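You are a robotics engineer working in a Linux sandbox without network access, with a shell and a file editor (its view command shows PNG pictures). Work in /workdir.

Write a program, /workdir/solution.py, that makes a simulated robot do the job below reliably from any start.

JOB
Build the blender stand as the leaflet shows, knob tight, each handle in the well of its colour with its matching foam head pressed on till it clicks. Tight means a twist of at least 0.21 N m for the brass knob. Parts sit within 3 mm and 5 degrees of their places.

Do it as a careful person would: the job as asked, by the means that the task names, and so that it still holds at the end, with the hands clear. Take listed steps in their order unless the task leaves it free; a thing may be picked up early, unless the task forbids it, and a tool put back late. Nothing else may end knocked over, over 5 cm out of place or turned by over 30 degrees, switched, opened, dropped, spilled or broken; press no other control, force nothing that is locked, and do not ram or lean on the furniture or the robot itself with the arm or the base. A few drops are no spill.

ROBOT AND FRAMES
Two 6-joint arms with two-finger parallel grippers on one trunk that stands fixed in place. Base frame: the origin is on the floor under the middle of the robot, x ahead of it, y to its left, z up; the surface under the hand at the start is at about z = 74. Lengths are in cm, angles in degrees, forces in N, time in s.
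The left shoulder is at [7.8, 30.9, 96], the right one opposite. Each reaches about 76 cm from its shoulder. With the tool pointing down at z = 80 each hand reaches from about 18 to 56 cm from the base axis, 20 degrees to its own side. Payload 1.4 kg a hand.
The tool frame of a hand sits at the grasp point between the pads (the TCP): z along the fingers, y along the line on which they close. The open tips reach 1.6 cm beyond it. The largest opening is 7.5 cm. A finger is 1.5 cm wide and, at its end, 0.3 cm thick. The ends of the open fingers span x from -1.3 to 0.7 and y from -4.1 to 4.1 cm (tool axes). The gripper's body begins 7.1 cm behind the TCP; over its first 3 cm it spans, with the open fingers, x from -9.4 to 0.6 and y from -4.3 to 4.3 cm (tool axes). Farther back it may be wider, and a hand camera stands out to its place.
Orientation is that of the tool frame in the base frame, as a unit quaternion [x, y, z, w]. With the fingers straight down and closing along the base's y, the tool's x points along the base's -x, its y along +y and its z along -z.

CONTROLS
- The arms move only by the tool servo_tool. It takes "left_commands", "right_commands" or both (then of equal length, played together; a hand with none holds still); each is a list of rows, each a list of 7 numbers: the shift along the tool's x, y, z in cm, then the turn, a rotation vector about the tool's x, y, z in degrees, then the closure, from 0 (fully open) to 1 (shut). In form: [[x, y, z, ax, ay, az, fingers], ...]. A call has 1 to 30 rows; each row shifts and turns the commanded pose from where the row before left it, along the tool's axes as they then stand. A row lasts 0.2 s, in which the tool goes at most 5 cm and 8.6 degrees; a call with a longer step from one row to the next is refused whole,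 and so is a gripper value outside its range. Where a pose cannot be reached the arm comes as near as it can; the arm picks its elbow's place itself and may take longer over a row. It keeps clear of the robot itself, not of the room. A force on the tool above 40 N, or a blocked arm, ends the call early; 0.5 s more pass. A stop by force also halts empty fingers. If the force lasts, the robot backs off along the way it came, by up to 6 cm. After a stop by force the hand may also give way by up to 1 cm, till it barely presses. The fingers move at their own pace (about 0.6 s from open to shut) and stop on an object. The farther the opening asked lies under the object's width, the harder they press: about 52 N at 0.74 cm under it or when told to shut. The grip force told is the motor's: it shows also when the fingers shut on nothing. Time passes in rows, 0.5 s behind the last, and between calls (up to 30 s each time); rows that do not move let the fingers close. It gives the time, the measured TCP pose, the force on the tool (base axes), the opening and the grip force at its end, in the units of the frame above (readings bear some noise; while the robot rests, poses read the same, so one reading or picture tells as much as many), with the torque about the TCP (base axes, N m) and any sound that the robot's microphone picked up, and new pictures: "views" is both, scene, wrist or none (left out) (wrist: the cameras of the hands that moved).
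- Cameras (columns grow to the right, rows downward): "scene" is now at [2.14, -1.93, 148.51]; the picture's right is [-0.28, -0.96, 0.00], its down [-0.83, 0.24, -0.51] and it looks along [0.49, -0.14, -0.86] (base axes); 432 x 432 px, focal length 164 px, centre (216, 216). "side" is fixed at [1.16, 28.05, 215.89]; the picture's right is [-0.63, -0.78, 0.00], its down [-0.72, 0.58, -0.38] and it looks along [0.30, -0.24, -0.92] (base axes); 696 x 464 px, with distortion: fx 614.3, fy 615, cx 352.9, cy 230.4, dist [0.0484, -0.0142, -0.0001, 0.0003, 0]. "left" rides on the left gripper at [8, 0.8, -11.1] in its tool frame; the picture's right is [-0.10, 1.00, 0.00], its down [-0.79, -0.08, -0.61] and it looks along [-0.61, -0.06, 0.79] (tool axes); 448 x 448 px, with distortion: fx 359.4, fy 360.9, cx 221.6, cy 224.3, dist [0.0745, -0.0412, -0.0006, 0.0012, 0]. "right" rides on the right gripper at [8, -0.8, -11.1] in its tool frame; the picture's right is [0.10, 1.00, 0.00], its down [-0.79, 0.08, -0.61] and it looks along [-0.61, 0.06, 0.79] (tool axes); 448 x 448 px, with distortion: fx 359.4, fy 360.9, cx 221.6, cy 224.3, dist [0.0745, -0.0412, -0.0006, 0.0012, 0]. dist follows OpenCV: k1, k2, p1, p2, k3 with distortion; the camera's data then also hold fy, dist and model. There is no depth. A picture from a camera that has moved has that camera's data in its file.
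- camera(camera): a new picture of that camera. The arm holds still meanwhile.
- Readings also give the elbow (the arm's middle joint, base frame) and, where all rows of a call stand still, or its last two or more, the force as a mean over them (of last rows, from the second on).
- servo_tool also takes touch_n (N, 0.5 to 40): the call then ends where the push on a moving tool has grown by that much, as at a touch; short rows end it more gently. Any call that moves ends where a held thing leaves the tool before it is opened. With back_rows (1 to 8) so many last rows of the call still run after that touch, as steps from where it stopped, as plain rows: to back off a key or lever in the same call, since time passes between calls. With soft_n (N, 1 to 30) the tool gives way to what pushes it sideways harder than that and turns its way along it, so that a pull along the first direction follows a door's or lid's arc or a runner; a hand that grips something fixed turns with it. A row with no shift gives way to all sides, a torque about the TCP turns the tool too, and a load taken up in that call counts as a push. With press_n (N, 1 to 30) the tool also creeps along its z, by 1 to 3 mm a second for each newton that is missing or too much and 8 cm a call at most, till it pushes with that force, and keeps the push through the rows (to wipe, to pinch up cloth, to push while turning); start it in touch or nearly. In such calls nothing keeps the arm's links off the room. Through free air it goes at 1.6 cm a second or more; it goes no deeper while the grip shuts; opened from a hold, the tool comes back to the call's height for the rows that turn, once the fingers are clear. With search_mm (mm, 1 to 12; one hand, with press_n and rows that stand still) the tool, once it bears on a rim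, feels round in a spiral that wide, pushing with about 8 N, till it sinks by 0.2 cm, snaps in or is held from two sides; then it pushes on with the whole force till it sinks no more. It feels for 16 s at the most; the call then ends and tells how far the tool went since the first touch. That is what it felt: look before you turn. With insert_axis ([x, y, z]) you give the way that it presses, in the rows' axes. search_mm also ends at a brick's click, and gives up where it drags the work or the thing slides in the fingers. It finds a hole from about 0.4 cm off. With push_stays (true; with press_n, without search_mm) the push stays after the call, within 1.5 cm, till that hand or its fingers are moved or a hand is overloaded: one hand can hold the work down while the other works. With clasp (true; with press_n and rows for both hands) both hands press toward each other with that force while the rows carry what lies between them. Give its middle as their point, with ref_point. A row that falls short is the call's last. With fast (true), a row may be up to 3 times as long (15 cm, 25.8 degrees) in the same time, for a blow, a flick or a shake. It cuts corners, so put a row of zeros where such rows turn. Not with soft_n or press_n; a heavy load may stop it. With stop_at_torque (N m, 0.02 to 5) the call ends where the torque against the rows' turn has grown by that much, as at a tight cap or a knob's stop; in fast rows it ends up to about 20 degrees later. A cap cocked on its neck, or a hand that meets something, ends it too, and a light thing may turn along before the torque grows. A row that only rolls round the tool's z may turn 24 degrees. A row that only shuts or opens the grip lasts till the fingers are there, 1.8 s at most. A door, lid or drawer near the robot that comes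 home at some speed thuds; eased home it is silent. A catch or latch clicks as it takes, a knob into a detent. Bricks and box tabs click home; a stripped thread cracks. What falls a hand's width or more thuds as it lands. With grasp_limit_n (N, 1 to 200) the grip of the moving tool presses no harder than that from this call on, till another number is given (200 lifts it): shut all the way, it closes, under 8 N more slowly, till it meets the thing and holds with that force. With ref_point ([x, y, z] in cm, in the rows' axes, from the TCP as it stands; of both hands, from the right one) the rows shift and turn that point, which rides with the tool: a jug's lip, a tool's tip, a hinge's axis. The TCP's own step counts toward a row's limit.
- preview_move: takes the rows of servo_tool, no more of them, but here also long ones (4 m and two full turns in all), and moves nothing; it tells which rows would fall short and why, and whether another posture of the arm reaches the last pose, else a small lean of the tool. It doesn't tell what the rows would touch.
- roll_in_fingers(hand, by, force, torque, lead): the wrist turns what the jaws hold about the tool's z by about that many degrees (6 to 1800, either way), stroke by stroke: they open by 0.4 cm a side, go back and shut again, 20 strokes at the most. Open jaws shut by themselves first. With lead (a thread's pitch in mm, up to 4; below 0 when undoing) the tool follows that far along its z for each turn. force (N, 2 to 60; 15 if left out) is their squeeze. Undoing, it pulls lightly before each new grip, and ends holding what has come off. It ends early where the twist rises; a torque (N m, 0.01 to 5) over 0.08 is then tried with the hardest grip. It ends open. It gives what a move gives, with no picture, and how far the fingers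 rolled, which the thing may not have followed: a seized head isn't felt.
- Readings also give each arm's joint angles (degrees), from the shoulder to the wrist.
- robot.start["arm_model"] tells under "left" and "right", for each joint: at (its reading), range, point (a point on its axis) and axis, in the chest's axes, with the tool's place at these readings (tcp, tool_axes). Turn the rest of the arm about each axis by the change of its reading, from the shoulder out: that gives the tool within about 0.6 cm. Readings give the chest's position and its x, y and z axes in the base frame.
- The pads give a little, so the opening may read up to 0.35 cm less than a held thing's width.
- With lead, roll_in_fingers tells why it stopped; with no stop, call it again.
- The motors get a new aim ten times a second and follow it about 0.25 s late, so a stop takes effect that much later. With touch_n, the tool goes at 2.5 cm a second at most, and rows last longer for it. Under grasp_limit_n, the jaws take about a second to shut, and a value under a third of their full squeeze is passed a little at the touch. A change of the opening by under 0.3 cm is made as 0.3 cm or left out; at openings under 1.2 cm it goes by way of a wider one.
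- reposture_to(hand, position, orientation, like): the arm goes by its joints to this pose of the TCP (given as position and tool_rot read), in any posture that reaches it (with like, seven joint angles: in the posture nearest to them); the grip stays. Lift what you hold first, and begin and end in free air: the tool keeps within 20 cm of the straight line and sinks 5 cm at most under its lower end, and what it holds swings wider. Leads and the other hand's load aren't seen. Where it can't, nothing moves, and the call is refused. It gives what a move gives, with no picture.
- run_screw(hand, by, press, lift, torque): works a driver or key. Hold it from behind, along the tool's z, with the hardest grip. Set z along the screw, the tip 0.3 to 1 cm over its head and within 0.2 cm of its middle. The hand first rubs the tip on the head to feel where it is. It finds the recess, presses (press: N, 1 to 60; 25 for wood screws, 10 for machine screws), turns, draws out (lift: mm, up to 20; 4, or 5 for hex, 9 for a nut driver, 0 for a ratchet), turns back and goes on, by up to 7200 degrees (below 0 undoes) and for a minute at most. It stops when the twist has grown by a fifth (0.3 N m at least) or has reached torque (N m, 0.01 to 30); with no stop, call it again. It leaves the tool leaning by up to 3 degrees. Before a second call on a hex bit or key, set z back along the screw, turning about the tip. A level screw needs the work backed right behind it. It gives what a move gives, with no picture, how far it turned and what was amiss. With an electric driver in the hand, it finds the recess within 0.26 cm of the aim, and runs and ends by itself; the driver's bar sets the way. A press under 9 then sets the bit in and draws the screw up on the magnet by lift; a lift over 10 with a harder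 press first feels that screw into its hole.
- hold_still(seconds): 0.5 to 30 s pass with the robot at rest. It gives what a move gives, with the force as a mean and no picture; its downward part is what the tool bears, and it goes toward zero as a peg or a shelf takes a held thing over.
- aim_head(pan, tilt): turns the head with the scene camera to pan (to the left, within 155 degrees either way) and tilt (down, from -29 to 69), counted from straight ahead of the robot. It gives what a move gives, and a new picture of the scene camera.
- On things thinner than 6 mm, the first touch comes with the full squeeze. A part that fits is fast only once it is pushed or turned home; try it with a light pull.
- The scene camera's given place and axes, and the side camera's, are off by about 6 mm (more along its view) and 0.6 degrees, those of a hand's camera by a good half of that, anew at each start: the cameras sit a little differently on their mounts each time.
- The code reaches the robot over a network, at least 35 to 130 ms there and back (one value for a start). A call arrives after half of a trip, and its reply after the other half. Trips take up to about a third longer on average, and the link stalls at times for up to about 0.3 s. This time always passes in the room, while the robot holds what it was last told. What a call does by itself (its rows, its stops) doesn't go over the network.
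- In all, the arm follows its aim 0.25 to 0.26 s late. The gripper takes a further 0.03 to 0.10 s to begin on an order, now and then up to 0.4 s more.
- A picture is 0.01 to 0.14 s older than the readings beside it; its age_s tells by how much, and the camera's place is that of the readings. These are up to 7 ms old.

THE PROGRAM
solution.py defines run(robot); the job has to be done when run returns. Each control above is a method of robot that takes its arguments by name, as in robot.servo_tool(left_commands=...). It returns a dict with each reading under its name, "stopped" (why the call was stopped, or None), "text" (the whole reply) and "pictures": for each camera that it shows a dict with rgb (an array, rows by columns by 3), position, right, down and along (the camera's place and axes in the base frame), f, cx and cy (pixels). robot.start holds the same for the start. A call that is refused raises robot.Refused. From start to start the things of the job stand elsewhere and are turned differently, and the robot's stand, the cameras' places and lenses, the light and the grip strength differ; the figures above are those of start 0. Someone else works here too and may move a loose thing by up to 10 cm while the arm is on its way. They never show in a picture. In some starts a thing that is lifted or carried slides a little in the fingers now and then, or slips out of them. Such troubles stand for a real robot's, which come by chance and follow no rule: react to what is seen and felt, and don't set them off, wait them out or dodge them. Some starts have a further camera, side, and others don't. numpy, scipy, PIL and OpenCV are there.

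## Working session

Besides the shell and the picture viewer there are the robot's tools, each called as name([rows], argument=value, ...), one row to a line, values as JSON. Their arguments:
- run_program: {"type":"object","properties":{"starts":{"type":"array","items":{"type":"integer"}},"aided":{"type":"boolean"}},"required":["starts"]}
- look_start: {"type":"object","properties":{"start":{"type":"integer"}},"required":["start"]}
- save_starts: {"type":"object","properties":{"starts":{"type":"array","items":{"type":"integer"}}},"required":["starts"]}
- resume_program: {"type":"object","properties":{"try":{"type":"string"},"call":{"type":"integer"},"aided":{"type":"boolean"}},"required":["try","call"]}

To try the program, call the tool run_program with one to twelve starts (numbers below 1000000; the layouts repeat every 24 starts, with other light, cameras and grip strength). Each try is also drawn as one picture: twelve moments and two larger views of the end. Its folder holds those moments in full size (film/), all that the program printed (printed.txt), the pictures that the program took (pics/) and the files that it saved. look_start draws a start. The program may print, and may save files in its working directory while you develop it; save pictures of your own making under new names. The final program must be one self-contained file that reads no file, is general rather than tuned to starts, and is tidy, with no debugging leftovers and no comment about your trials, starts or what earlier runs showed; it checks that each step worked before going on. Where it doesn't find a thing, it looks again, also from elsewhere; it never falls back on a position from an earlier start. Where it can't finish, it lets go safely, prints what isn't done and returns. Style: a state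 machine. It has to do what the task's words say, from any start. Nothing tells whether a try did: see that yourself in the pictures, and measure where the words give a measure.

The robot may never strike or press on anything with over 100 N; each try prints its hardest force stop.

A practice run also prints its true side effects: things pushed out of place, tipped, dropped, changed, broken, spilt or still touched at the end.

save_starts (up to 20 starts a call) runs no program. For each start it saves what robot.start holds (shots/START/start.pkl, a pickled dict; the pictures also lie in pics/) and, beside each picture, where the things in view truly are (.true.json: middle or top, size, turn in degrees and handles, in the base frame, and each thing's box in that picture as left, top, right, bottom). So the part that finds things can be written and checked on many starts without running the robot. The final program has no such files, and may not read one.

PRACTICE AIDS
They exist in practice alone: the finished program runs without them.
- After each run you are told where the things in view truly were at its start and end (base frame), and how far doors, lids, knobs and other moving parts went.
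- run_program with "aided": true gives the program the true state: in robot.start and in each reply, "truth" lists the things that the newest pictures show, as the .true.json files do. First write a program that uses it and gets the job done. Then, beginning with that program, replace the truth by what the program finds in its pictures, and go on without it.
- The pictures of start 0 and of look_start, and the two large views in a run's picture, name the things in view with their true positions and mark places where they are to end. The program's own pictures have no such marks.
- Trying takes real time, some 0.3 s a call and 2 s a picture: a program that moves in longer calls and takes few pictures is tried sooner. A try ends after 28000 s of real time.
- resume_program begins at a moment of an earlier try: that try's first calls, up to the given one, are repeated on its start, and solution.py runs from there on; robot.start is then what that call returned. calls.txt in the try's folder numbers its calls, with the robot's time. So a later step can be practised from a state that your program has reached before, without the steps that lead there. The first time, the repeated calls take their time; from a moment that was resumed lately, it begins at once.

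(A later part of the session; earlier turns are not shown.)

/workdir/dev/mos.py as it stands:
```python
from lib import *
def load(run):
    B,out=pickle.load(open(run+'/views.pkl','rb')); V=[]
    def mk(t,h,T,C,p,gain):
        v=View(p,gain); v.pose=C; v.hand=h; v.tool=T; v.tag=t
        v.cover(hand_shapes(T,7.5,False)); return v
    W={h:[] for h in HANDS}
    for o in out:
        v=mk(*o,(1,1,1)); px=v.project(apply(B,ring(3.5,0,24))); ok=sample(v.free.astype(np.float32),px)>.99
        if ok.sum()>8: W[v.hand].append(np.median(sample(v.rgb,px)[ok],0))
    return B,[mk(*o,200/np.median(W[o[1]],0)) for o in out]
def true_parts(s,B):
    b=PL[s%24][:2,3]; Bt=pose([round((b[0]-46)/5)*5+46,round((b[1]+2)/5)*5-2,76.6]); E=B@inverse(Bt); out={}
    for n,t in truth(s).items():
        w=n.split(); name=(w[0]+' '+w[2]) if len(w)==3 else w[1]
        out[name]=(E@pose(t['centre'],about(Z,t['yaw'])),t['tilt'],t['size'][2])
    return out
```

```bash
cd /workdir && cat src/j_seat.py src/d_hand.py
```

```text
# ---------------------------------------------------------------------------------------------- putting a part in

FLEX = 0.022  # cm that the hand gives, unseen by the joints, for each newton
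WELL_MOUTH = 0.7  # how high above its seat a handle stands if it misses its well
PITCH, TIGHT = 0.1, 0.35  # of the stud: cm a turn, and the twist in N m to which the knob is turned
PECKS = ((0, 0, 0), (0, 0, 0), (1, 0, 0), (-1, 0, 0), (0, 1, 2), (0, -1, -2), (0, 0, 0), (1.4, 1, -3), (-1.4, 1, 3),
         (1.4, -1, 3), (-1.4, -1, -3))  # where to try a mouth: ahead, to the left (in steps of PECK) and twisted
PECK = 0.12


class Fitter:
    """Guides the part in one hand into its place, while the other hand's camera looks on."""

    def __init__(self, scout, arm, place):
        self.scout, self.rig, self.bench, self.arm = scout, scout.rig, scout.bench, arm
        self.part, self.aside, self.on_plate = arm.load.part, pose(), inverse(scout.bench.plate) @ place

    @property
    def place(self):
        return self.bench.plate @ self.on_plate

    def tool_for(self, rise):
        """The tool's pose that holds the part so high above its place."""
        return shifted(self.place @ self.aside, rise * Z) @ inverse(self.arm.load.pose)

    def rise(self):
        return (self.arm.tool @ self.arm.load.pose)[2, 3] - self.place[2, 3] + FLEX * max(self.arm.force[2] - 2, 0)

    def call_observer(self):
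        """Brings the other hand's camera to look at the mouth of the place, across this hand's line of sight."""
        arm, part = self.arm, self.part
        observer, mouth = self.rig.other(arm), self.place[:3, 3] + part.entry * Z
        ahead = heading(mouth - (arm.tool @ arm.mount)[:3, 3])
        hiders = hand_shapes(self.tool_for(part.entry), arm.gap) + self.bench.hiders(("post", *part.mates))
        arm.claims = [arm.angles_for(self.tool_for(rise)) for rise in (-0.5, part.entry / 2, part.entry + 4)]
        try:
            viewpoint = self.scout.viewpoint(observer, mouth, 27, 68, across(ahead), hiders,
                                             [mouth + 0.8 * Z, *(mouth + ring(1.2, 0.3, 4))])
        finally:
            arm.claims = []
        log("observer", wrap(heading(mouth - (viewpoint @ observer.mount)[:3, 3]) - ahead), (viewpoint @ observer.mount)[:3, 3] - mouth)  # dev
        self.scout.go(observer, viewpoint)

    def sight(self):
        """Looks at the held part and the stand, and notes how the part is held. Gives how far it is from its place."""
        arm, part, bench = self.arm, self.part, self.bench
        held, planned = (part.shape, arm.tool @ arm.load.pose), self.tool_for(0)
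        views, slack = self.scout.anchored(self.rig.look(arm, self.rig.other(arm)), self.place[:3, 3] + part.entry * Z, [held])
        if part.kind == "handle":
            self.find_hole(views, slack, held)
        elif part.kind == "head":
            self.find_pin(views, slack, held)
        was = arm.tool @ arm.load.pose  # dev
        found = measure_held(bench, arm, views, [0.3, 0.3, 0.3, 3, 4, 3], slack)
        show("sight", views, part.shape, found.pose, bench.hiders())  # dev
        log("  sight: change", step_to(was, found.pose), "share", found.share, found.count, "at", step_to(self.place, found.pose), slack)  # dev
        change = step_to(planned, self.tool_for(0))
        shift, angle = np.linalg.norm(change[:3]), np.linalg.norm(change[3:])
        cramped = angle > 3 and not np.isfinite(self.scout.planner.seat_costs(arm, part, self.tool_for(0)[None])[0])
        if shift > 1.8 or angle > 12 or cramped:
            raise Trouble(f"the {part.name} or the stand has shifted")
        return step_to(self.place, found.pose)

    def find_hole(self, views, slack, held):
        """A handle's place lies between its well and the hole in the disc, which has some play on the post."""
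        bench, disc = self.bench, self.bench.parts["disc"]
        sights = [(view, hiders + [held]) for view, hiders in sights_of(bench, views, disc)]
        found = fit(sights, disc.shape, disc.pose, disc.pose, [0.03, 0.03, 0.03, 0.1, 0.1, 1], (5, 3, 2), slack)
        if found.share > 0.5:
            disc.pose = found.pose
        holes = apply(inverse(bench.plate) @ disc.pose, [well(colour) for colour in COLOURS])
        self.on_plate[:2, 3] = (self.part.seat + holes[cdist(holes, [self.part.seat]).argmin()])[:2] / 2

    def find_pin(self, views, slack, held):
        """A head's place is on its handle, which may lean a little in its well."""
        bench, handle = self.bench, self.bench.parts[self.part.mates[0]]
        sights = [(view, hiders + [held]) for view, hiders in sights_of(bench, views, handle)]
        found = refit(sights, handle.shape, handle.pose, bench.seat(handle), [0.05, 0.05, 0.1, 1.5, 1.5, 0.01], slack)
        log("  handle", step_to(bench.seat(handle), found.pose)[:5], found.share, found.count)  # dev
        if found.share < 0.35:
            raise Trouble(f"the {handle.name} isn't seen in its well")
        handle.pose, top = found.pose, apply(found.pose, COLLAR_TOP * Z)
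        self.on_plate[:3, 3] = apply(inverse(bench.plate), top)
        for k, sight in enumerate(sights):
            if slack[k] == UNANCHORED:
                slack[k] = anchor(sight, handle.shape, handle.pose, top)

    def lower(self, rise, step, limit=np.inf, learn=0.3):
        """Lowers the part in steps to a height above its place; tells whether it got there without pushing too hard."""
        arm, start, foot = self.arm, self.rise(), self.arm.load.pose[:3, 3]
        for height in np.linspace(start, rise, math.ceil(abs(start - rise) / step) + 1)[1:]:
            self.rig.steer(arm, self.tool_for(height), foot, 0)
            log("   to %.2f" % height, step_to(shifted(self.place, height * Z), arm.tool @ arm.load.pose), "F", arm.force, "T", arm.torque, "rise", self.rise())  # dev
            if arm.force[2] > limit:
                return False
            if arm.force[2] < 4:
                arm.learn(self.tool_for(height), foot, learn)
        return True

    def touch_down(self):
        if self.lower(min(self.rise(), 1.2), 0.6, 14):
            self.lower(-0.9, 0.3, 6)

    def pecks(self, mouth):
        """Lifts the part clear of a mouth for one try after the other, each after a new look and a little aside."""
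        ahead = about(Z, heading(self.place[:3, 3] - self.arm.kinematics.root) - heading(self.place[:3, 0]))
        for count, (x, y, twist) in enumerate(PECKS):
            self.aside = pose(ahead @ [x * PECK, y * PECK, 0], about(Z, twist * self.part.square))
            if count:
                log("  PECK", count)  # dev
                self.lower(mouth + 0.8, 0.6)
                self.sight()
            yield count
        raise Trouble(f"the {self.part.name} doesn't go into its place")

    def enter(self, mouth, depth, limit):
        """Takes the part from above a mouth to a depth in it."""
        for _ in self.pecks(mouth):
            if self.rise() > mouth - depth and self.lower(mouth + 0.3, 0.3, limit):
                self.lower(mouth - depth - 0.6, 0.25, limit)
            if self.rise() < mouth - depth:
                break
        self.aside = pose(self.aside[:3, 3] / 2)

    def slide_on(self):
        """Takes a part with a square bore down the post."""
        self.enter(POST_TOP - self.part.seat[2], 0.7, 11)
        drop = self.part.drop(self.arm.tool[2, 2])
        self.lower(drop if drop else -0.3, 0.6, 12, 0.15)

    def sink(self):
        """Takes a handle through its hole in the disc and into its well."""
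        self.enter(self.part.entry, 0.7, 7)
        self.lower(min(self.rise(), WELL_MOUTH + 0.7), 0.6, 9, 0.15)
        self.enter(WELL_MOUTH, 0.27, 7)
        self.lower(-0.5, 0.3, 6)

    def press_on(self):
        """Sets a head on its pin and presses it home."""
        part, self.rig.said = self.part, ""
        for count in self.pecks(part.entry):
            if self.lower(min(self.rise(), part.entry + 0.3), 0.3, 6):
                self.lower(-0.4, 0.2, 5)
            if self.press(10 + count / 2) or part.fast:
                part.fast = True
                return

    def press(self, gentle):
        """Presses a head till it clicks. It would tip over on the pin's end, so there the push stays gentle."""
        arm, rig, base, miss = self.arm, self.rig, self.arm.aim, None
        for force in range(4, 52, 4):
            if "snap" in rig.said or arm.force[2] > 30 or arm.force[2] > gentle and self.rise() > 0.45 and miss is None:
                break
            if arm.force[2] > gentle + 2 and miss is None:
                miss = self.sight()
            if miss is not None and (miss[2] > 0.4 or np.hypot(*miss[:2]) > 0.2):
                break
            rig.play(arm, [base + arm.push(force, arm.angles)])
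            log("   press", force, step_to(self.place, arm.tool @ arm.load.pose), "F", arm.force, "gap", arm.gap, "rise", self.rise())  # dev
        home = "snap" in rig.said or arm.force[2] > 25 and (abs(self.sight()[:5]) < [0.25, 0.25, 0.2, 8, 8]).all()
        rig.play(arm, arm.spread([arm.aim, base], 0.4, 2)[1:] if force > 4 else [base])
        return home


class Turner:
    """Turns the knob on its stud, stroke by stroke."""

    def __init__(self, rig, planner, arm, tool):
        self.rig, self.arm, self.part = rig, arm, planner.bench.parts["knob"]
        self.axis, self.tool, self.yaw, self.turned = planner.bench.seat(self.part)[:3, 3], tool, 0.0, 0.0
        self.drags = [0.1]  # the twist that the joints' friction feigns
        yaws = np.arange(-60.0, 61, 5)
        tools = self.tools(yaws)
        free = planner.hold_costs(arm, tools, self.part.width + RELEASE_ROOM, 0, ("knob", *self.part.mates)) < 7
        blocked = np.r_[-65, yaws[~free & (yaws != 0)], 65]
        self.end, self.start = blocked[blocked < 0].max() + 5, blocked[blocked > 0].min() - 5
        log("  turner", self.start, self.end)  # dev
        if self.start - self.end < 10:
            raise Trouble("no room to turn the knob")

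    def tools(self, yaws):
        return pose(self.axis - self.turned / 360 * PITCH * Z, about(Z, yaws)) @ pose(-self.axis) @ self.tool

    def twist(self):
        """The torque about the stud against the hand's turn."""
        return (self.arm.torque + np.cross((self.arm.tool[:3, 3] - self.axis) / 100, self.arm.force))[2]

    def swing(self, yaw, step, force=0, **options):
        """Turns the hand about the stud. Pressing down with a force keeps the stand from turning along."""
        arm, yaws = self.arm, np.linspace(self.yaw, yaw, math.ceil(abs(yaw - self.yaw) / step) + 2)[1:]
        knots = arm.spread([arm.angles, *arm.kinematics.solve(self.tools(yaws))[0]], 1.0, step)
        aims = [aim + arm.push(force, angles) for aim, angles in zip([arm.aim] + arm.aims_for(knots[1:]), knots)]
        try:
            if force:
                self.rig.play(arm, aims[:1], 0)
            self.rig.play(arm, aims[1:], **options)
        finally:
            self.yaw = turn_of(arm.tool[:3, :3] @ self.tool[:3, :3].T)[2]

    def regrip(self, force):
        self.rig.play(self.arm, self.arm.aims_for(self.arm.angles_for(self.tools(self.yaw))[None]), 0)
        self.rig.grip(self.arm, self.part.width + RELEASE_ROOM, rows=1)
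        self.swing(self.start, 7)
        self.arm.learn(self.tools(self.start), PAD, 0.3)
        self.rig.steer(self.arm, self.tools(self.start))
        self.rig.grip(self.arm, 0, force, rows=1)
        if not self.part.fills(self.arm.gap):
            raise Trouble("the fingers missed the knob")

    def stroke(self):
        """Turns on till the stroke ends; tells whether the twist has grown before that."""
        start, stopped = self.yaw, False
        try:
            self.swing(self.end, 6, 12, stop_at_torque=0.16)
            self.drags.append(self.twist())
        except Stopped as stop:
            if "torque" not in str(stop):
                raise
            stopped = True
        self.turned += start - self.yaw
        self.part.fast = self.part.fast or self.turned > 180
        log("  stroke", self.turned, stopped, "twist", self.twist(), "F", self.arm.force, "miss", step_to(self.tools(self.yaw), self.arm.tool), "gap", self.arm.gap)  # dev
        return stopped

    def wring(self):
        """Turns on by small steps while pressing hard; tells whether the knob has got tight."""
        arm, press, drag, twists = self.arm, self.arm.push(26, self.arm.angles), max(np.median(self.drags), 0.1), [0]
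        self.rig.play(arm, [arm.aim + press * share for share in (0.4, 0.7, 1)])
        for yaw in np.arange(self.yaw, max(self.end, self.yaw - 26), -0.7):
            aim, = arm.aims_for(arm.angles_for(self.tools(yaw))[None])
            self.rig.play(arm, [aim + press])
            twists.append(self.twist() - drag)
            if min(twists[-2:]) > TIGHT:
                break
        log("  wring", twists, "drag", drag, "F", arm.force, "turned", self.yaw - turn_of(arm.tool[:3, :3] @ self.tool[:3, :3].T)[2], "miss", step_to(self.tools(yaw), arm.tool))  # dev
        self.rig.play(arm, [aim + press / 2, aim])
        self.yaw = yaw
        return min(twists[-2:]) > TIGHT or np.median(twists[-9:]) > 0.8 * TIGHT

    def tighten(self):
        """Runs the knob down with a light grip, and makes it tight with the hardest."""
        self.rig.grip(self.arm, 0, LIGHT_GRIP, rows=1)
        for _ in range(math.ceil(9 * 360 / (self.start - self.end)) + 8):
            if self.stroke():
                self.regrip(FULL_GRIP)
                if self.wring():
                    return
            self.regrip(LIGHT_GRIP)
        raise Trouble("the knob doesn't get tight")


# ---------------------------------------------------------------------------------------------- the hand

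OPEN = 7.5
PAD = 1.1 * Z  # the point between the pads by which parts are held
PAD_TO_RAIL = 6.7
FINGER_SECTIONS = ((1.6, -0.55, 0.3), (-1.05, -2.9, 1.0), (-3.2, -4.9, 1.9), (-4.7, -9.8, 3.0), (-6.0, -9.8, 3.0))
FINGERS = {side: Shape([Piece([(x, side * y, z) for z, heel, thick in sections for x in (heel, 0.65) for y in (0, thick)])
                        for sections in (FINGER_SECTIONS[:3], FINGER_SECTIONS[2:])]) for side in (1, -1)}
RAIL = Shape([block((-9.4, -4.5, -8.0), (0.65, 4.5, -5.6))])
BACK_OF_HAND = Shape([block((-7.4, -3, -20), (-1.4, 3, -8)), block((-1.4, -1, -12.3), (7.5, 1, -11.1)),
                      block((7, -2, -13.3), (10.1, 2, -10.3))])
FINGER_BALLS = np.array([(x, y, z, r) for z, y, r, xs in (
    (1.4, 0.2, 0.25, (-0.4, 0.45)), (0.3, 0.35, 0.38, (-1.4, -0.5, 0.3)), (-1.0, 0.55, 0.55, (-2.4, -1.2, 0.1)),
    (-2.6, 0.95, 0.9, (-3.7, -2.0, -0.3)), (-4.8, 1.5, 1.35, (-8.6, -6.6, -4.6, -2.6, -0.6))) for x in xs])
HAND_BALLS = np.array([(x, y, -7.0, 1.3) for x in (-8.4, -5.8, -3.2, -0.6) for y in (-3.3, -1.1, 1.1, 3.3)]
                      + [(-4.4, 0, z, 3.1) for z in (-11, -14.5, -18)] + [(x, 0, -11.7, 1.2) for x in (0, 2, 4, 6)]
                      + [(8.55, y, -11.8, 2.2) for y in (-0.85, 0.85)])


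def hand_shapes(tool, gap, whole=True):
    """The shapes of a hand with their poses; its own camera sees only the front part."""
    fingers = [(shape, tool @ pose(side * gap / 2 * Y)) for side, shape in FINGERS.items()]
    return fingers + [(RAIL, tool)] + [(BACK_OF_HAND, tool)] * whole


def hand_balls(gap):
    """Balls (x, y, z, radius) that fill the hand, in its tool frame."""
    finger = FINGER_BALLS + [0, gap / 2, 0, 0]
    return np.vstack([finger, finger * [1, -1, 1, 1], HAND_BALLS])
```

```bash
cd /workdir && cat src/e_parts.py src/f_bench.py; cat dev/t30.py
```

```text
# ---------------------------------------------------------------------------------------------- the parts

STEPS = ("spacer", "disc", "sleeve", "knob", "handle", "head")
WELL_RING, WELL_DEPTH, POST_TOP, STUD_TOP, COLLAR_TOP, PIN_TOP = 6.2, 0.45, 9.85, 10.95, 7.8, 8.45


def well(colour):
    return about(Z, 45 * COLOURS.index(colour)) @ X * WELL_RING


def petal(colour):
    """The edge of a well's coloured field, where it is clear of the plate's rim."""
    edge = math.degrees(math.asin(0.3 / 1.74))
    inner, outer = np.linspace(90 + edge, 270 - edge, 8), np.array([-90 - edge, -78, -56, 56, 78, 90 + edge])
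    outward = about(Z, np.r_[inner, outer, 90 + edge, -90 - edge]) @ X
    points = (np.r_[[WELL_RING] * 8, [7.94] * 6, 7.07, 7.07][:, None] * X
              + np.r_[[1.2] * 8, [1.5] * 6, 1.35, 1.35][:, None] * outward)
    spin = about(Z, heading(well(colour)))
    return Curve(points @ spin.T, outward @ spin.T, Z, colour, 0.9)


def bore(height, facing):
    """The mouth of a square bore."""
    outward = np.repeat(ring(-1.0, 0.0, 4), 6, 0)
    along = np.tile(np.linspace(-0.38, 0.38, 6), 4)[:, None] * np.cross(Z, outward)
    return Curve(height * Z - 0.52 * outward + along, outward, facing * Z, "bright", 0.9)


def handle_shape(colour):
    return Shape([lathed([(0.55, 0), (0.68, 0.15), (0.68, 5.5)], colour),
                  lathed([(0.68, 5.5), (1.26, 6.3), (1.26, 7.68), (1.16, COLLAR_TOP)], colour),
                  lathed([(0.36, COLLAR_TOP), (0.36, PIN_TOP - 0.33), (0.27, PIN_TOP - 0.12), (0.08, PIN_TOP)], "trim", 12)],
                 sheen=0.35)


def head_shape(colour):
    dome = [(1.4, 0.5), (1.4, 0.95), (1.31, 1.35), (1.1, 1.73), (0.78, 2.04), (0.38, 2.24), (0.01, 2.3)]
    return Shape([lathed(dome, colour, 24), lathed([(1.44, 0), (1.44, 0.55)], "trim")],
                 [circle(1.43, 0.55, colour, 48), circle(1.38, 0, colour, 32, facing=-1),
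                  circle(0.42, 0, "bright", 16, hole=True, facing=-1)])


PLATE = Shape([lathed([(9.5, -1.8), (9.5, 0)])],
              [petal(c) for c in COLOURS] + [circle(0.75, 0, c, 10, well(c), hole=True) for c in COLOURS]
              + [circle(9.5, 0, "bright", 80)])
FIELDS = {c: Shape([Piece(np.vstack([petal(c).points, petal(c).points - 0.1 * Z, unit(well(c)) * 9.5]))]) for c in COLOURS}
POST = Shape([Piece([(x * half, y * half, z) for half, z in ((0.5, 0), (0.5, POST_TOP - 0.35), (0.35, POST_TOP))
                     for x in (-1, 1) for y in (-1, 1)], "white"),
              lathed([(0.25, POST_TOP), (0.25, STUD_TOP)], "white", 12)])
SPACER = Shape([lathed([(1.4, 0), (1.4, 3.4)], "wood")], [bore(3.4, 1), bore(0, -1)])
SLEEVE = Shape([lathed([(1.1, 0), (1.1, 4.0)], "white")], [bore(4.0, 1), bore(0, -1)])
KNOB = Shape([lathed([(1.48, 0.4), (1.48, 1.55), (1.2, 2.0)], "shining brass"), lathed([(1.0, 0), (1.0, 0.4)])],
             [circle(1.2, 2.0, "shining brass", 48, contrast=0)], sheen=0.5)
DISC = Shape([lathed([(7.5, 0), (7.5, 0.6)], "wood", 72), lathed([(1.6, 0.6), (1.6, 2.4)], "wood")],
             [bore(2.4, 1)] + [circle(0.75, 0.6, "bright", 14, well(c), hole=True) for c in COLOURS])


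def petals_seen(view, plate):
    """The camera's pose mended so that the coloured fields near the plate's rough pose fall on the plate."""
    spots, pixels = [], []
    for colour in COLOURS:
        spot = apply(plate, unit(well(colour)) * 7.65)
        guess = view.project(spot)
        size = np.linalg.norm(view.project(spot + view.pose[:3, 0]) - guess)
        _, _, stats, middles = cv2.connectedComponentsWithStats((view.mask(colour) > 127).astype(np.uint8))
        misses = np.linalg.norm(middles[1:] - guess, axis=1) + 1e3 * (stats[1:, 4] < size ** 2)
        if len(misses) and misses.min() < 2 * size:
            spots.append(unit(well(colour)) * 7.65)
            pixels.append(middles[1 + misses.argmin()])
    if len(spots) < 4:
        return plate

    def misses(step):
        return np.r_[(view.project(apply(nudged(plate, step), spots)) - pixels).ravel() / 2, step / [2, 2, 2, 4, 4, 6]]

    return nudged(plate, least_squares(misses, np.zeros(6), loss="cauchy").x)


class Part:
    """A loose part, round about its z axis.

    Its profile runs from the middle of its foot to that of its top: radius, height, and whether the stretch up to
    there is of its material. It is taken at the height grip, and may be set down by lean from upright. Its seat is
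    given in the plate's frame; from entry above that it may touch its mates, the things it goes onto.
    """

    def __init__(self, name, material, shape, profile, grip, lean, seat, entry, mates, square=False):
        self.name, self.material, self.shape, self.profile = name, material, shape, np.array(profile, float)
        self.grip, self.lean, self.seat, self.entry, self.mates, self.square = grip, lean, seat, entry, mates, square
        self.kind = name.split()[-1]
        self.step = STEPS.index(self.kind)
        self.radius, self.height = self.profile[:, :2].max(0)
        self.width = 2 * self.radius_at(grip)
        self.pose, self.last_seen, self.keyed = None, None, not square
        self.seated = self.fast = False  # seen in its seat; screwed or snapped on, so that it must not be lifted
        stations = []
        for low, high in zip(self.profile, self.profile[1:]):
            side = (high - low)[:2]
            count = math.ceil(np.linalg.norm(side) / max(1.3, self.radius / 2))
            for share in (np.arange(count) + 0.5) / count:
                r, z = low[:2] + side * share
                stations.append((r, z, *unit([side[1], -side[0]]), r * np.linalg.norm(side) / count, high[2]))
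        self.stations = np.array(stations)

    @property
    def middle(self):
        return apply(self.pose, self.height / 2 * Z)

    @property
    def outline(self):
        """Its shape without what depends on its spin."""
        return Shape(self.shape.pieces) if self.square else self.shape

    @property
    def known_shape(self):
        return self.shape if self.keyed else self.outline

    @property
    def reversible(self):
        return self.name in ("spacer", "sleeve")

    def lose(self):
        """It is no longer where it was."""
        if self.pose is not None:
            self.pose, self.last_seen = None, self.middle

    def fills(self, gap):
        """Whether fingers that are shut to a gap may be holding it."""
        return self.width - (1.5 if self.kind == "head" else 0.8) < gap < self.width + 0.4

    def radius_at(self, height):
        return np.interp(height, self.profile[1:-1, 1], self.profile[1:-1, 0])

    def depth(self, axes):
        """How far its lowest point lies under the middle of its foot when its axis points that way."""
        rise = np.asarray(axes)[..., 2:]
        return (self.profile[:, 0] * np.sqrt(np.maximum(1 - rise ** 2, 0)) - self.profile[:, 1] * rise).max(-1)

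    def stances(self):
        """Its pose, and the same end for end if that makes no odds."""
        return [self.pose] + [self.pose @ pose(self.height * Z, about(X, 180))] * self.reversible

    def drop(self, dip):
        """How far above its seat the post's tip stops a hand whose fingers dip so much (their z in the base frame)."""
        above = STUD_TOP + 0.5 - self.seat[2] - self.grip - (PAD_TO_RAIL / np.maximum(-dip, 0.1))
        return np.maximum(above, 0) * self.square

    def balls(self, place):
        """Balls (x, y, z, radius) that cover it."""
        if self.name == "disc":
            balls = np.insert(np.vstack([ring(6.5, 0.3, 24), ring(4, 0.3, 12), [[0, 0, 1]]]), 3, 1.2, axis=1)
        else:
            heights = np.linspace(0.7, self.height - 0.7, math.ceil(self.height))
            balls = np.c_[heights[:, None] * Z, self.radius_at(heights)]
        return np.c_[apply(place, balls[:, :3]), balls[:, 3]]


def tube(radius, height):
    return [(0, 0, 0), (0.58, 0, 0), (radius, 0, 1), (radius, height, 1), (0.58, height, 1), (0, height, 0)]


def all_parts():
    """The loose parts, in the leaflet's order."""
    disc = [(0, 0, 1), (7.5, 0, 1), (7.5, 0.6, 1), (1.6, 0.601, 1), (1.6, 2.4, 1), (0, 2.4, 1)]
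    knob = [(0, 0, 1), (1.48, 0, 1), (1.48, 1.95, 1), (0, 1.95, 1)]
    handle = [(0, 0, 1), (0.68, 0, 1), (0.68, 5.5, 1), (1.25, 6.3, 1), (1.25, 7.8, 1), (0.4, 7.8, 1), (0, PIN_TOP, 0)]
    head = [(0, 0, 0), (0.45, 0, 0), (1.44, 0, 1), (1.42, 0.55, 0), (1.38, 1.1, 1), (1.1, 1.73, 1), (0.55, 2.18, 1), (0, 2.3, 1)]
    parts = [Part("spacer", "wood", SPACER, tube(1.4, 3.4), 2.3, 15, 0 * Z, STUD_TOP, ("post",), True),
             Part("disc", "wood", DISC, disc, 1.85, 0, 3.4 * Z, STUD_TOP - 3.4, ("post",), True),
             Part("sleeve", "white", SLEEVE, tube(1.1, 4.0), 2.6, 10, 5.8 * Z, STUD_TOP - 5.8, ("post",), True),
             Part("knob", "brass", KNOB, knob, 1.1, 25, 9.8 * Z, STUD_TOP - 9.8, ("post", "sleeve"))]
    parts += [Part(f"{c} handle", c, handle_shape(c), handle, 6.9, 0, well(c) - WELL_DEPTH * Z, 4 + WELL_DEPTH, ())
              for c in COLOURS]
    parts += [Part(f"{c} head", c, head_shape(c), head, 0.9, 25, well(c) + (COLLAR_TOP - WELL_DEPTH) * Z,
                   PIN_TOP - COLLAR_TOP, (f"{c} handle",)) for c in COLOURS]
    return {part.name: part for part in parts}


# ---------------------------------------------------------------------------------------------- the bench

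MAP_LOW, MAP_HIGH, MAP_STEP = np.array([-30.0, -56.0]), np.array([30.0, 56.0]), 0.4
RACK_TOP, CLOTH_TOP, UNKNOWN_TOP = 77.0, 79.0, 86.0
BAR_FRONT, BAR_TOP = 16.5, 85.5  # the robot's own front bar
BAR = Shape([block((0, -45, TABLE_TOP), (BAR_FRONT, 45, BAR_TOP))])


def layers(views, points, kind):
    """A mask at some points as each picture has it, and whether that picture shows them."""
    pixels = [view.project(points) for view in views]
    return (np.array([sample(view.mask(kind), p) for view, p in zip(views, pixels)]),
            np.array([sample(view.free, p) > 0.99 for view, p in zip(views, pixels)]))


def agreed(views, points, kind):
    values, shown = layers(views, points, kind)
    return (values * shown).sum(0) / (shown.sum(0) + 0.2)


class Bench:
    """What stands on the table. Its maps lie in the frame in which the plate was first seen."""

    def __init__(self, plate):
        self.frame, self.plate, self.parts = plate, plate, all_parts()
        self.mat = np.array([[-22.0, -34.0], [12.0, 34.0]])
        self.leaflet = plate @ pose([13, 0, TABLE_TOP - PLATE_TOP], about(Y, 28))
        self.clutter, self.racks = [(UNKNOWN_TOP, np.zeros(self.level(0).shape[:2]))], []

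    def seat(self, part):
        return self.plate @ pose(part.seat)

    def move_stand(self, plate):
        """The plate has slid on the mat, with all that is on it."""
        for part in self.parts.values():
            if part.pose is not None and self.over_seat(part, part.pose):
                part.pose = plate @ inverse(self.plate) @ part.pose
        self.plate = plate

    def level(self, height):
        return apply(self.frame, level_grid(MAP_LOW, MAP_HIGH, height - self.frame[2, 3], MAP_STEP))

    def local(self, points):
        return apply(inverse(self.frame), points)

    def within_mat(self, points):
        """How far inside the mat's edge points lie."""
        p = self.local(points)[..., :2]
        return np.minimum(p - self.mat[0], self.mat[1] - p).min(-1)

    def floor(self, points, reach=0.0):
        """The height of what is under some points, or within a reach of them: the stand, the mat or the table."""
        out = np.linalg.norm(np.asarray(points)[..., :2] - self.plate[:2, 3], axis=-1) - reach
        return np.select([(out < 7.5) & self.parts["disc"].seated, out < 9.5, self.within_mat(points) > -reach],
                         [DISC_TOP, PLATE_TOP, MAT_TOP], TABLE_TOP)

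    def over_seat(self, part, place):
        """Whether a part at a pose stands in or on its seat, though maybe not all the way down."""
        miss = apply(inverse(self.seat(part)), apply(place, part.height / 2 * Z))
        return np.hypot(*miss[:2]) < 0.7 and slope_of(place) < 15 and miss[2] > 0

    def find_mat(self, views):
        light = ramp(agreed(views, self.level(MAT_TOP), "bright"), 0.3, 0.55)
        middle = np.rint(-MAP_LOW / MAP_STEP).astype(int)
        self.mat = np.zeros((2, 2))
        for axis, band in enumerate((light[:, middle[1] - 65:middle[1] + 65].T, light[middle[0] - 40:middle[0] + 25])):
            rise = np.convolve(np.median(band, 0), [1, 1, 0, -1, -1], "same")[3:-3]
            places = MAP_LOW[axis] + MAP_STEP * (np.arange(len(rise)) + 3)
            self.mat[:, axis] = places[(rise * (places < -10.5)).argmin()], places[(rise * (places > 10.5)).argmax()]

    def find_leaflet(self, views):
        """The leaning sheet behind the mat is the plane on which the pictures agree about its drawings."""
        across, up = np.meshgrid(np.arange(-36, 36, 0.4), np.arange(1, 17, 0.4))
        sheet = np.stack([0 * up, across, up], -1)

        def place(x):
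            return self.frame @ pose([x[0], 0, TABLE_TOP - self.frame[2, 3]], about(Z, x[2]) @ about(Y, x[1]))

        def discord(x):
            values, shown = layers(views, apply(place(x), sheet[:, 50:-50]), "drawing")
            mean = (values * shown).sum(0) / np.maximum(shown.sum(0), 1)
            return ((values - mean) ** 2 * shown).sum() / max((values ** 2 * shown).sum(), 1e-6)

        x = min(([self.mat[1, 0] + gap, 28, yaw] for gap in range(1, 12) for yaw in (-8, 0, 8)), key=discord)
        x = minimize(discord, x, method="Nelder-Mead",
                     options={"initial_simplex": x + np.r_[np.zeros((1, 3)), np.diag([0.6, 3, 3])], "xatol": 0.1}).x
        drawn = (agreed(views, apply(place(x), sheet), "drawing") > 0.4).sum(0)
        spread = np.cumsum(drawn) / max(drawn.sum(), 1)
        ends = across[0, np.searchsorted(spread, [0.03, 0.97]).clip(0, len(spread) - 1)]
        self.leaflet = place(x) @ pose(ends.mean() * Y)

    def find_clutter(self, views):
        """The racks and the cloth: wide patches of wood or colour that belong to no part."""
        self.clutter, self.racks = [], []
        for top, level, kind, gaps, size in ((RACK_TOP, RACK_TOP - 0.3, "wood", 7, (3, 21)),
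                                             (CLOTH_TOP, 76.5, "drawing", 3, (13, 13))):
            points = self.level(level)
            taken = (agreed(views, points, kind) > 0.6) & (np.linalg.norm(self.local(points)[..., :2], axis=-1) > 10.5)
            taken &= (self.within_mat(points) > 0) == (kind == "wood")
            taken &= (self.local(points)[..., 0] > self.mat[0, 0]) & (self.to_leaflet(points) > 1)
            for x, y, radius, _ in self.columns():
                taken &= np.hypot(points[..., 0] - x, points[..., 1] - y) > radius + 0.8
            taken = cv2.morphologyEx(taken.astype(np.uint8), cv2.MORPH_CLOSE, np.ones((gaps, gaps), np.uint8))
            taken = cv2.morphologyEx(taken, cv2.MORPH_OPEN, np.ones(size, np.uint8))
            self.clutter.append((top, cv2.distanceTransform(1 - taken, cv2.DIST_L2, 5) * MAP_STEP - 0.4))
            for contour in cv2.findContours(taken, cv2.RETR_EXTERNAL, cv2.CHAIN_APPROX_SIMPLE)[0] if kind == "wood" else ():
                corners = cv2.boxPoints(cv2.minAreaRect(contour))[:, ::-1] * MAP_STEP + MAP_LOW
                solid = [(x, y, z - PLATE_TOP) for x, y in corners for z in (MAT_TOP, RACK_TOP)]
                self.racks.append((Shape([Piece(solid)]), self.frame))

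    def oddness(self, view):
        """How much each pixel is colourless, and yet unlike the mat or the table that should be seen there."""
        pixels = np.indices(view.size[::-1] // 4)[::-1].reshape(2, -1).T * 4 + 1.5
        inward = self.within_mat(view.on_level(pixels, MAT_TOP)).reshape(view.size[::-1] // 4)
        inward = cv2.resize(inward, view.free.shape[::-1])
        _, saturation, raw = view.hsv()
        value = cv2.morphologyEx(raw, cv2.MORPH_CLOSE, np.ones((3, 3), np.uint8))
        odd = np.zeros_like(value)
        for region in (inward > 0.4, inward < -0.8):
            region = region & (view.free > 0)
            if region.any():
                usual = cv2.medianBlur(np.where(region, value, np.median(value[region])).clip(1, 255).astype(np.uint8), 51)
                odd += region * ramp(abs(np.log((value + 50) / (usual + 50.0))), 0.05, 0.25)
        return as_bytes(odd * ramp(saturation * raw, 35, 20))

    def to_leaflet(self, points):
        p = apply(inverse(self.leaflet), points)
        outside = np.stack([-p[..., 0], abs(p[..., 1]) - 22, p[..., 2] - 31], -1)
        return np.linalg.norm(np.maximum(outside, 0), axis=-1) + np.minimum(outside.max(-1), 0)

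    def columns(self, skip=()):
        """Upright columns (x, y, radius, top) that cover the stand and the parts."""
        x, y, z = self.plate[:3, 3]
        out = [(x, y, 9.5, z)] + [(x, y, 0.7, z + 9.9), (x, y, 0.3, z + 11)] * ("post" not in skip)
        for part in self.parts.values():
            if part.pose is None or part.name in skip:
                continue
            slope = math.sqrt(max(1 - part.pose[2, 2] ** 2, 0))
            if part.name == "disc":
                rings = [(7.5, 0.6), (1.6, 2.4)]
            elif slope * part.height < 0.7:
                rings = [(part.radius, part.height if part.pose[2, 2] > 0 else 0)]
            else:
                rings = [(part.radius_at(h), h) for h in np.linspace(0.4, part.height - 0.6, math.ceil(part.height))]
            for radius, height in rings:
                x, y, z = apply(part.pose, height * Z)
                out.append((x, y, radius, z + radius * slope))
        return np.array(out)

    def clearance(self, centres, radii, skip=(), floor=True):
        """For each set of balls the least room they have from everything on the table, seen from above."""
        room = self.to_leaflet(centres)
        if floor:
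            height = centres[..., 2] - np.where(self.within_mat(centres) > -0.5, MAT_TOP, TABLE_TOP)
            room = np.minimum(room, height + np.maximum(radii / 2, 0.5))
        cells = np.clip((self.local(centres)[..., :2] - MAP_LOW) / MAP_STEP + 0.5, 0, (MAP_HIGH - MAP_LOW) / MAP_STEP - 1)
        things = [(field[cells[..., 0].astype(int), cells[..., 1].astype(int)], top) for top, field in self.clutter]
        low, high = centres.reshape(-1, 3).min(0) - 7, centres.reshape(-1, 3).max(0) + 7
        things += [(np.hypot(centres[..., 0] - x, centres[..., 1] - y) - radius, top)
                   for x, y, radius, top in self.columns(skip)
                   if top > low[2] and low[0] - radius < x < high[0] + radius and low[1] - radius < y < high[1] + radius]
        for aside, top in things:
            room = np.minimum(room, from_edge(aside, centres[..., 2] - top))
        return (room - radii).min(-1)

    def hiders(self, skip=()):
        return [(POST, self.plate)] * ("post" not in skip) + [(PLATE, self.plate), (BAR, pose())] + self.racks + [
            (part.shape, part.pose) for part in self.parts.values() if part.pose is not None and part.name not in skip]
from mos import *
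class R: pass
def setup(s):
    r=R(); r.start=pickle.load(open('/workdir/shots/%d/start.pkl'%s,'rb')); rig=Rig(r)
    b0=PL[s][:2,3]; B=pose([round((b0[0]-46)/5)*5+46,round((b0[1]+2)/5)*5-2,76.6]); b=Bench(B); b.clutter=[]
    b.mat=np.array([[-21.5,-34],[12.8,34]]); b.leaflet=B@pose([16.5,0,-2.6],about(Y,30))
    f='/workdir/runs/008_start%d/bench.pkl'%s
    if os.path.exists(f): d=pickle.load(open(f,'rb')); b.leaflet=B@inverse(d['plate'])@d['leaflet']; b.clutter=d['clutter']
    for n,(T,tilt,h) in true_parts(s,B).items():
        if n not in b.parts: continue
        p=b.parts[n]; p.keyed=tilt<25 or not p.square; R_=T[:3,:3]@about(Y,tilt if tilt>35 else 0); p.pose=pose(T[:3,3]-R_[:,2]*p.height/2,R_)
    return rig,b,Planner(rig,b)
if __name__=='__main__':
  for s,n in ((11,'yellow head'),(16,'orange head')):
    rig,b,P=setup(s); p=b.parts[n]; print(s,p.middle,slope_of(p.pose),b.within_mat(p.middle),b.to_leaflet(p.middle),[(o.name,o.middle) for o in b.parts.values() if o.pose is not None and o is not p and np.linalg.norm(o.middle-p.middle)<12])
    for arm in rig.arms:
        tools=p.pose@pose(p.grip*Z)@GRIPS
        c=P.hold_costs(arm,tools,p.width+PICK_ROOM,PICK_RISE,(n,)); m=arm.kinematics.solve(tools)[1]
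        print(arm.hand,'margin',[(int(t),round(x,1)) for t,x in zip(GRID,m.max(1)) if -12<x<8][:24])
        print(arm.hand,'pick',[(int(t),round(x,1)) for t,x in zip(GRID,c.min(1)) if np.isfinite(x)])
        ways=P.detours(p)[arm]; on=np.min([t.min(1) for _,_,t in ways],0)
        print(arm.hand,'onward',[(int(t),round(x,1)) for t,x in zip(GRID,on) if np.isfinite(x) and abs(t)>80])
  print(rig.arms[0].kinematics.limits)
```

```bash
cd /workdir && cat dev/mock.py; cat src/a_geom.py | sed -n 1,200p
```

```text
# kinematic mock: exercises the motion/state code with perfect vision
import mos, lib
from mos import *
import random
G=lib.__dict__
s=int(sys.argv[1]); random.seed(s); FAIL=float(sys.argv[2]) if len(sys.argv)>2 else 0
start=pickle.load(open('/workdir/shots/%d/start.pkl'%s,'rb'))
class Robot:
    class Refused(Exception): pass
    def __init__(s):
        s.start=start; s.kin={h:Kinematics(h,start['arm_model'][h]) for h in HANDS}
        s.cmd={h:rd(start,h) for h in HANDS}; s.gap={h:7.5 for h in HANDS}; s.t=0; s.job=None; s.tq=0; s.n=0; s.miss=0
    def reply(s,views=False,stopped=None,text=''):
        r={'stopped':stopped,'text':text,'t':s.t,'pictures':{}}
        for h in HANDS:
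            T=s.cmd[h].copy(); F=np.array([0,0,1.5]); j=s.job; tq=0
            if j and j.fitter and j.arm.hand==h and j.arm.load:
                z=(T@j.arm.load.pose)[2,3]-j.fitter.place[2,3]
                floor=0.6-min(s.tq,2150)/3600 if j.part.kind=='knob' else 0.3 if j.part.kind=='head' and not getattr(j.part,'snapped',0) else 0
                if s.miss and np.linalg.norm((T@j.arm.load.pose)[:2,3]-j.fitter.place[:2,3])<1: floor=j.part.entry
                if z<floor:
                    T[2,3]+=floor-z; F[2]+=17*(floor-z)
                    if j.part.kind=='head' and F[2]>11 and floor<0.4 and floor>0: j.part.snapped=1; r['text']+=' sound: snap'
                if z>j.part.entry+0.6: s.miss=random.random()<FAIL
                if j.part.kind=='knob' and s.tq>2100: tq=min((s.tq-2100)*0.05,0.5)
            q,m=s.kin[h].solve(T)
            if m<-2.2: r['text']+=' out of reach'
            a=np.zeros(7); a[[0,1,3,4,5,6]]=q*s.kin[h].sign+[0,0,0,0,90,0]
            r.update({h+'_joint angles':a,h+'_position':T[:3,3],h+'_tool_rot':Rotation.from_matrix(T[:3,:3]).as_quat(),h+'_finger_gap':s.gap[h],h+'_wrist_force':F,h+'_ft_torque':[0,0,0.08+tq]})
            if views: r['pictures'][h]=start['pictures'][h]
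        return r
    def aim_head(s,**k): r=s.reply(); r['pictures']['scene']=start['pictures']['scene']; return r
    def reposture_to(s,hand,position,orientation,like): s.cmd[hand]=pose(position,Rotation.from_quat(orientation).as_matrix()); return s.reply()
    def servo_tool(s,views=None,stop_at_torque=None,**k):
        s.n+=1; stopped=None
        for h in HANDS:
            rows=k.get(h+'_commands')
            if not rows: continue
            assert len(rows)<=30
            for row in rows:
                assert np.linalg.norm(row[:3])<=5 and np.linalg.norm(row[3:6])<=8.6 and 0<=row[6]<=1
                old=s.cmd[h]; s.cmd[h]=nudged(old,np.array(row[:6])); s.t+=0.2
                s.gap[h]=7.5*(1-row[6]) if row[6]<1 else s.job.part.width-0.1
                if row[6]==1 and s.job.part.kind=='knob' and s.job.fitter and s.job.fitter.rise()<1:
                    s.tq-=turn_of(s.cmd[h][:3,:3]@old[:3,:3].T)[2]
                    if stop_at_torque and s.tq>2102: stopped='torque'; break
        s.t+=0.6
        return s.reply(views,stopped)
b0=PL[s][:2,3]; B=pose([round((b0[0]-46)/5)*5+46,round((b0[1]+2)/5)*5-2,76.6])
def take_stock(b,views):
    b.clutter=[]; b.mat=np.array([[-21.5,-34],[12.8,34]]); b.leaflet=B@pose([16.5,0,-2.6],about(Y,30))
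    for n,(T,tilt,h) in true_parts(s,B).items():
        if n not in b.parts: continue
        p=b.parts[n]; R_=T[:3,:3]@about(Y,tilt if tilt>35 else 0); p.pose=pose(T[:3,3]-R_[:,2]*p.height/2,R_)
    for p in b.parts.values():
        if p.pose is None: p.pose=pose(Planner(rob.job.rig,b).free_spots(p)[0])
def fit(sights,shape,start,pivot,sigma,spans=0,slack=0.05):
    assert len(np.ones(len(sights))*slack)==len(sights)
    return Fit(start,1.0,200,np.eye(6)*1e-4)
G.update(take_stock=take_stock,fit=fit,spot_plate=lambda *a:(B,8),sight_plate=lambda *a:None,calibrate=lambda *a:B,
  likeness=lambda v,p,f,a:np.ones(len(f)),keyed=lambda p,pl,v:pl,bore_seen=lambda *a:True,
  polish=lambda b,v,p,f,a,s:(1,f,a),search_at=lambda b,v,p,seed,sl:(1,p.pose[:3,3],p.pose[:3,2]) if p.pose is not None else (1,seed,Z))
DEV['file']=open('/tmp/mock%d.txt'%s,'w')
rob=Robot(); job=Job(rob); rob.job=job
G['print']=lambda *a,**k: __builtins__.print(*a,**k) if k else (log('PRINT',*a),__builtins__.print(*a))
t0=time.time(); job.run(); __builtins__.print('sim',rob.t,'calls',rob.n,'cpu',time.time()-t0)
if len(sys.argv)>3: exec(open(sys.argv[3]).read())
"""Builds the blender stand: spacer, disc, sleeve and knob on the post, then the handles, then their foam heads.

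Lengths are in cm and angles in degrees. Poses are 4 x 4 matrices in the robot's base frame.
"""
import copy
import itertools
import math
from collections import Counter, namedtuple

import cv2
import numpy as np
from scipy.optimize import least_squares, minimize
from scipy.spatial import ConvexHull
from scipy.spatial.distance import cdist
from scipy.spatial.transform import Rotation

# ---------------------------------------------------------------------------------------------- geometry

X, Y, Z = np.eye(3)


def unit(v):
    v = np.asarray(v, float)
    return v / np.maximum(np.linalg.norm(v, axis=-1, keepdims=True), 1e-12)


def turn(vector):
    """Rotation matrices for rotation vectors in degrees."""
    v = np.radians(np.asarray(vector, float))
    angle = np.linalg.norm(v, axis=-1)[..., None, None]
    x, y, z = np.moveaxis(unit(v), -1, 0)
    k = np.stack([0 * x, -z, y, z, 0 * x, -x, -y, x, 0 * x], -1).reshape(v.shape[:-1] + (3, 3))
    return np.eye(3) + np.sin(angle) * k + (1 - np.cos(angle)) * (k @ k)


def about(axis, angle):
    return turn(np.asarray(angle, float)[..., None] * axis)


def turn_of(matrix):
    return np.degrees(Rotation.from_matrix(matrix).as_rotvec())


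def angle_between(a, b):
    return math.degrees(math.atan2(np.linalg.norm(np.cross(a, b)), np.dot(a, b)))


def swing(a, b):
    """The smallest rotation that takes direction a to direction b."""
    axis = np.cross(a, b)
    if np.linalg.norm(axis) < 1e-9:
        axis = np.cross(a, X if abs(unit(a)[0]) < 0.9 else Y)
    return about(unit(axis), angle_between(a, b))


def pose(position=(0, 0, 0), rotation=np.eye(3)):
    position, rotation = np.asarray(position, float), np.asarray(rotation, float)
    out = np.zeros(np.broadcast_shapes(position.shape[:-1], rotation.shape[:-2]) + (4, 4))
    out[..., :3, :3], out[..., :3, 3], out[..., 3, 3] = rotation, position, 1
    return out


def inverse(t):
    rotation = np.swapaxes(t[..., :3, :3], -1, -2)
    return pose(-(rotation @ t[..., :3, 3:])[..., 0], rotation)


def apply(t, points):
    return np.asarray(points, float) @ np.swapaxes(t[..., :3, :3], -1, -2) + (
        t[..., None, :3, 3] if t.ndim > 2 else t[:3, 3])


def shifted(t, shift):
    out = np.array(t)
    out[..., :3, 3] += shift
    return out


def nudged(t, step):
    """The pose after a shift and a turn along its own axes."""
    return t @ pose(step[:3], turn(step[3:6]))


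def step_to(a, b):
    d = inverse(a) @ b
    return np.r_[d[:3, 3], turn_of(d[:3, :3])]


def heading(v):
    return math.degrees(math.atan2(v[1], v[0]))


def slope_of(place):
    return angle_between(place[:3, 2], Z)


def wrap(angle, period=360.0):
    return (angle + period / 2) % period - period / 2


def from_edge(aside, above):
    """The distance from a block, given the distances from its side and from its top; negative within it."""
    return np.hypot(np.maximum(aside, 0), np.maximum(above, 0)) + np.minimum(np.maximum(aside, above), 0)


def nearest_rotation(matrix):
    u, _, v = np.linalg.svd(matrix)
    return u @ v


DOWN = np.diag([-1.0, 1.0, -1.0])


def attitude(yaw, tilt):
    """Tool orientation: facing toward yaw, the fingers tilted forward from straight down."""
    return about(Z, yaw) @ about(Y, -np.asarray(tilt, float)) @ DOWN


# ---------------------------------------------------------------------------------------------- kinematics

HANDS = ("left", "right")
SIDE = {"left": 1.0, "right": -1.0}
SHOULDER_OFFSET, UPPER_ARM, FOREARM, WRIST_DROP = 2.0, 26.4, np.array([24.5, 6.0]), 7.4
WRIST_IN_TOOL = np.array([-4.4, 0.0, -16.63])


class Kinematics:
    """One arm. Its six angles are counted alike for both arms: yaw, three pitches, side bend and roll."""

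    def __init__(self, hand, model):
        self.root = np.array([6.0, 30.0 * SIDE[hand], 96.0])
        self.sign = np.array([-SIDE[hand], 1, 1, 1, -SIDE[hand], -SIDE[hand]])
        self.limits = np.sort([self.from_reading(end) for end in np.transpose(model["range"])], axis=0)

    def from_reading(self, angles):
        return (np.array(angles, float)[[0, 1, 3, 4, 5, 6]] - [0, 0, 0, 0, 90, 0]) * self.sign

    def chain(self, q):
        """The tool's pose, and a point and the axis of each joint."""
        q = np.asarray(q, float)
        r1 = about(Z, q[..., 0])
        r2 = r1 @ about(Y, q[..., 1])
        r3 = r2 @ about(Y, q[..., 2] - 90)
        r4 = r3 @ about(Y, q[..., 3] - 90)
        r5 = r4 @ about(X, -q[..., 4])
        r6 = r5 @ about(Z, -q[..., 5]) @ DOWN
        shoulder = self.root + r1 @ (SHOULDER_OFFSET * X)
        elbow = shoulder + r2 @ (UPPER_ARM * Z)
        bend = elbow + r3 @ (FOREARM[0] * X + FOREARM[1] * Z)
        wrist = bend - r4 @ (WRIST_DROP * Z)
        points = np.stack([self.root + 0 * shoulder, shoulder, elbow, bend, wrist, wrist], -2)
        axes = np.stack([r1 @ Z, r1 @ Y, r1 @ Y, r1 @ Y, -r4 @ X, -r5 @ Z], -2)
        return pose(wrist - r6 @ WRIST_IN_TOOL, r6), points, axes

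    def forward(self, q):
        return self.chain(q)[0]

    def slopes(self, q, tip=(0, 0, 0)):
        """The tool's pose, and how a point of it shifts and how it turns for a degree of each joint."""
        tool, points, axes = self.chain(q)
        return tool, np.c_[np.radians(np.cross(axes, apply(tool, tip) - points)), axes].T

    def sharpened(self, q, position, rotation):
        """Joint angles from their rounded readings and the rounded pose of the tool."""
        tool, slopes = self.slopes(q)
        weights = np.repeat([10.0, 0.8], 3)
        misses = np.r_[position - tool[:3, 3], turn_of(rotation @ tool[:3, :3].T)] * weights
        return q + np.linalg.lstsq(np.r_[slopes * weights[:, None], np.eye(6)], np.r_[misses, np.zeros(6)], None)[0]

    def solve(self, tool):
        """Joint angles for tool poses, and their margin: degrees from the joints' ends, or the like from full reach."""
        wrist = tool[..., :3, 3] + tool[..., :3, :3] @ WRIST_IN_TOOL - self.root
        yaw = np.degrees(np.arctan2(wrist[..., 1], wrist[..., 0]))
        m = about(Z, -yaw) @ tool[..., :3, :3] @ DOWN
        pitch = np.arctan2(m[..., 0, 2], m[..., 2, 2])
        side = np.degrees(np.arcsin(np.clip(m[..., 1, 2], -1, 1)))
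        roll = -np.degrees(np.arctan2(m[..., 1, 0], m[..., 1, 1]))
        out = np.hypot(wrist[..., 0], wrist[..., 1]) + WRIST_DROP * np.sin(pitch) - SHOULDER_OFFSET
        up = wrist[..., 2] + WRIST_DROP * np.cos(pitch)
        forearm = np.linalg.norm(FOREARM)
        cosine = (out ** 2 + up ** 2 - UPPER_ARM ** 2 - forearm ** 2) / (2 * UPPER_ARM * forearm)
        fold = np.arccos(np.clip(cosine, -1, 1))
        lift = np.degrees(np.arctan2(out, up) - np.arctan2(forearm * np.sin(fold), UPPER_ARM + forearm * np.cos(fold)))
        elbow = np.degrees(fold + math.atan2(FOREARM[1], FOREARM[0]))
        q = np.stack([yaw, lift, elbow, np.degrees(pitch) + 180 - lift - elbow, side, roll], -1)
        reserve = UPPER_ARM + forearm - np.hypot(out, up)
        return q, np.minimum(np.minimum(q - self.limits[0], self.limits[1] - q).min(-1), 4 * (reserve - 0.45))

    def nearest(self, tools, tip):
        """The same, with the tool leaning outward about a tip by as little as brings it within reach."""
        tips = apply(tools, [tip])[:, 0]
        rotations = about(unit(np.cross(tips - self.root, Z)), np.arange(0, 15, 0.5)[:, None]) @ tools[:, :3, :3]
        angles, margins = self.solve(pose(tips - rotations @ tip, rotations))
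        best = np.minimum(margins, -0.5).argmax(0), np.arange(len(tools))
        return angles[best], margins[best]
```

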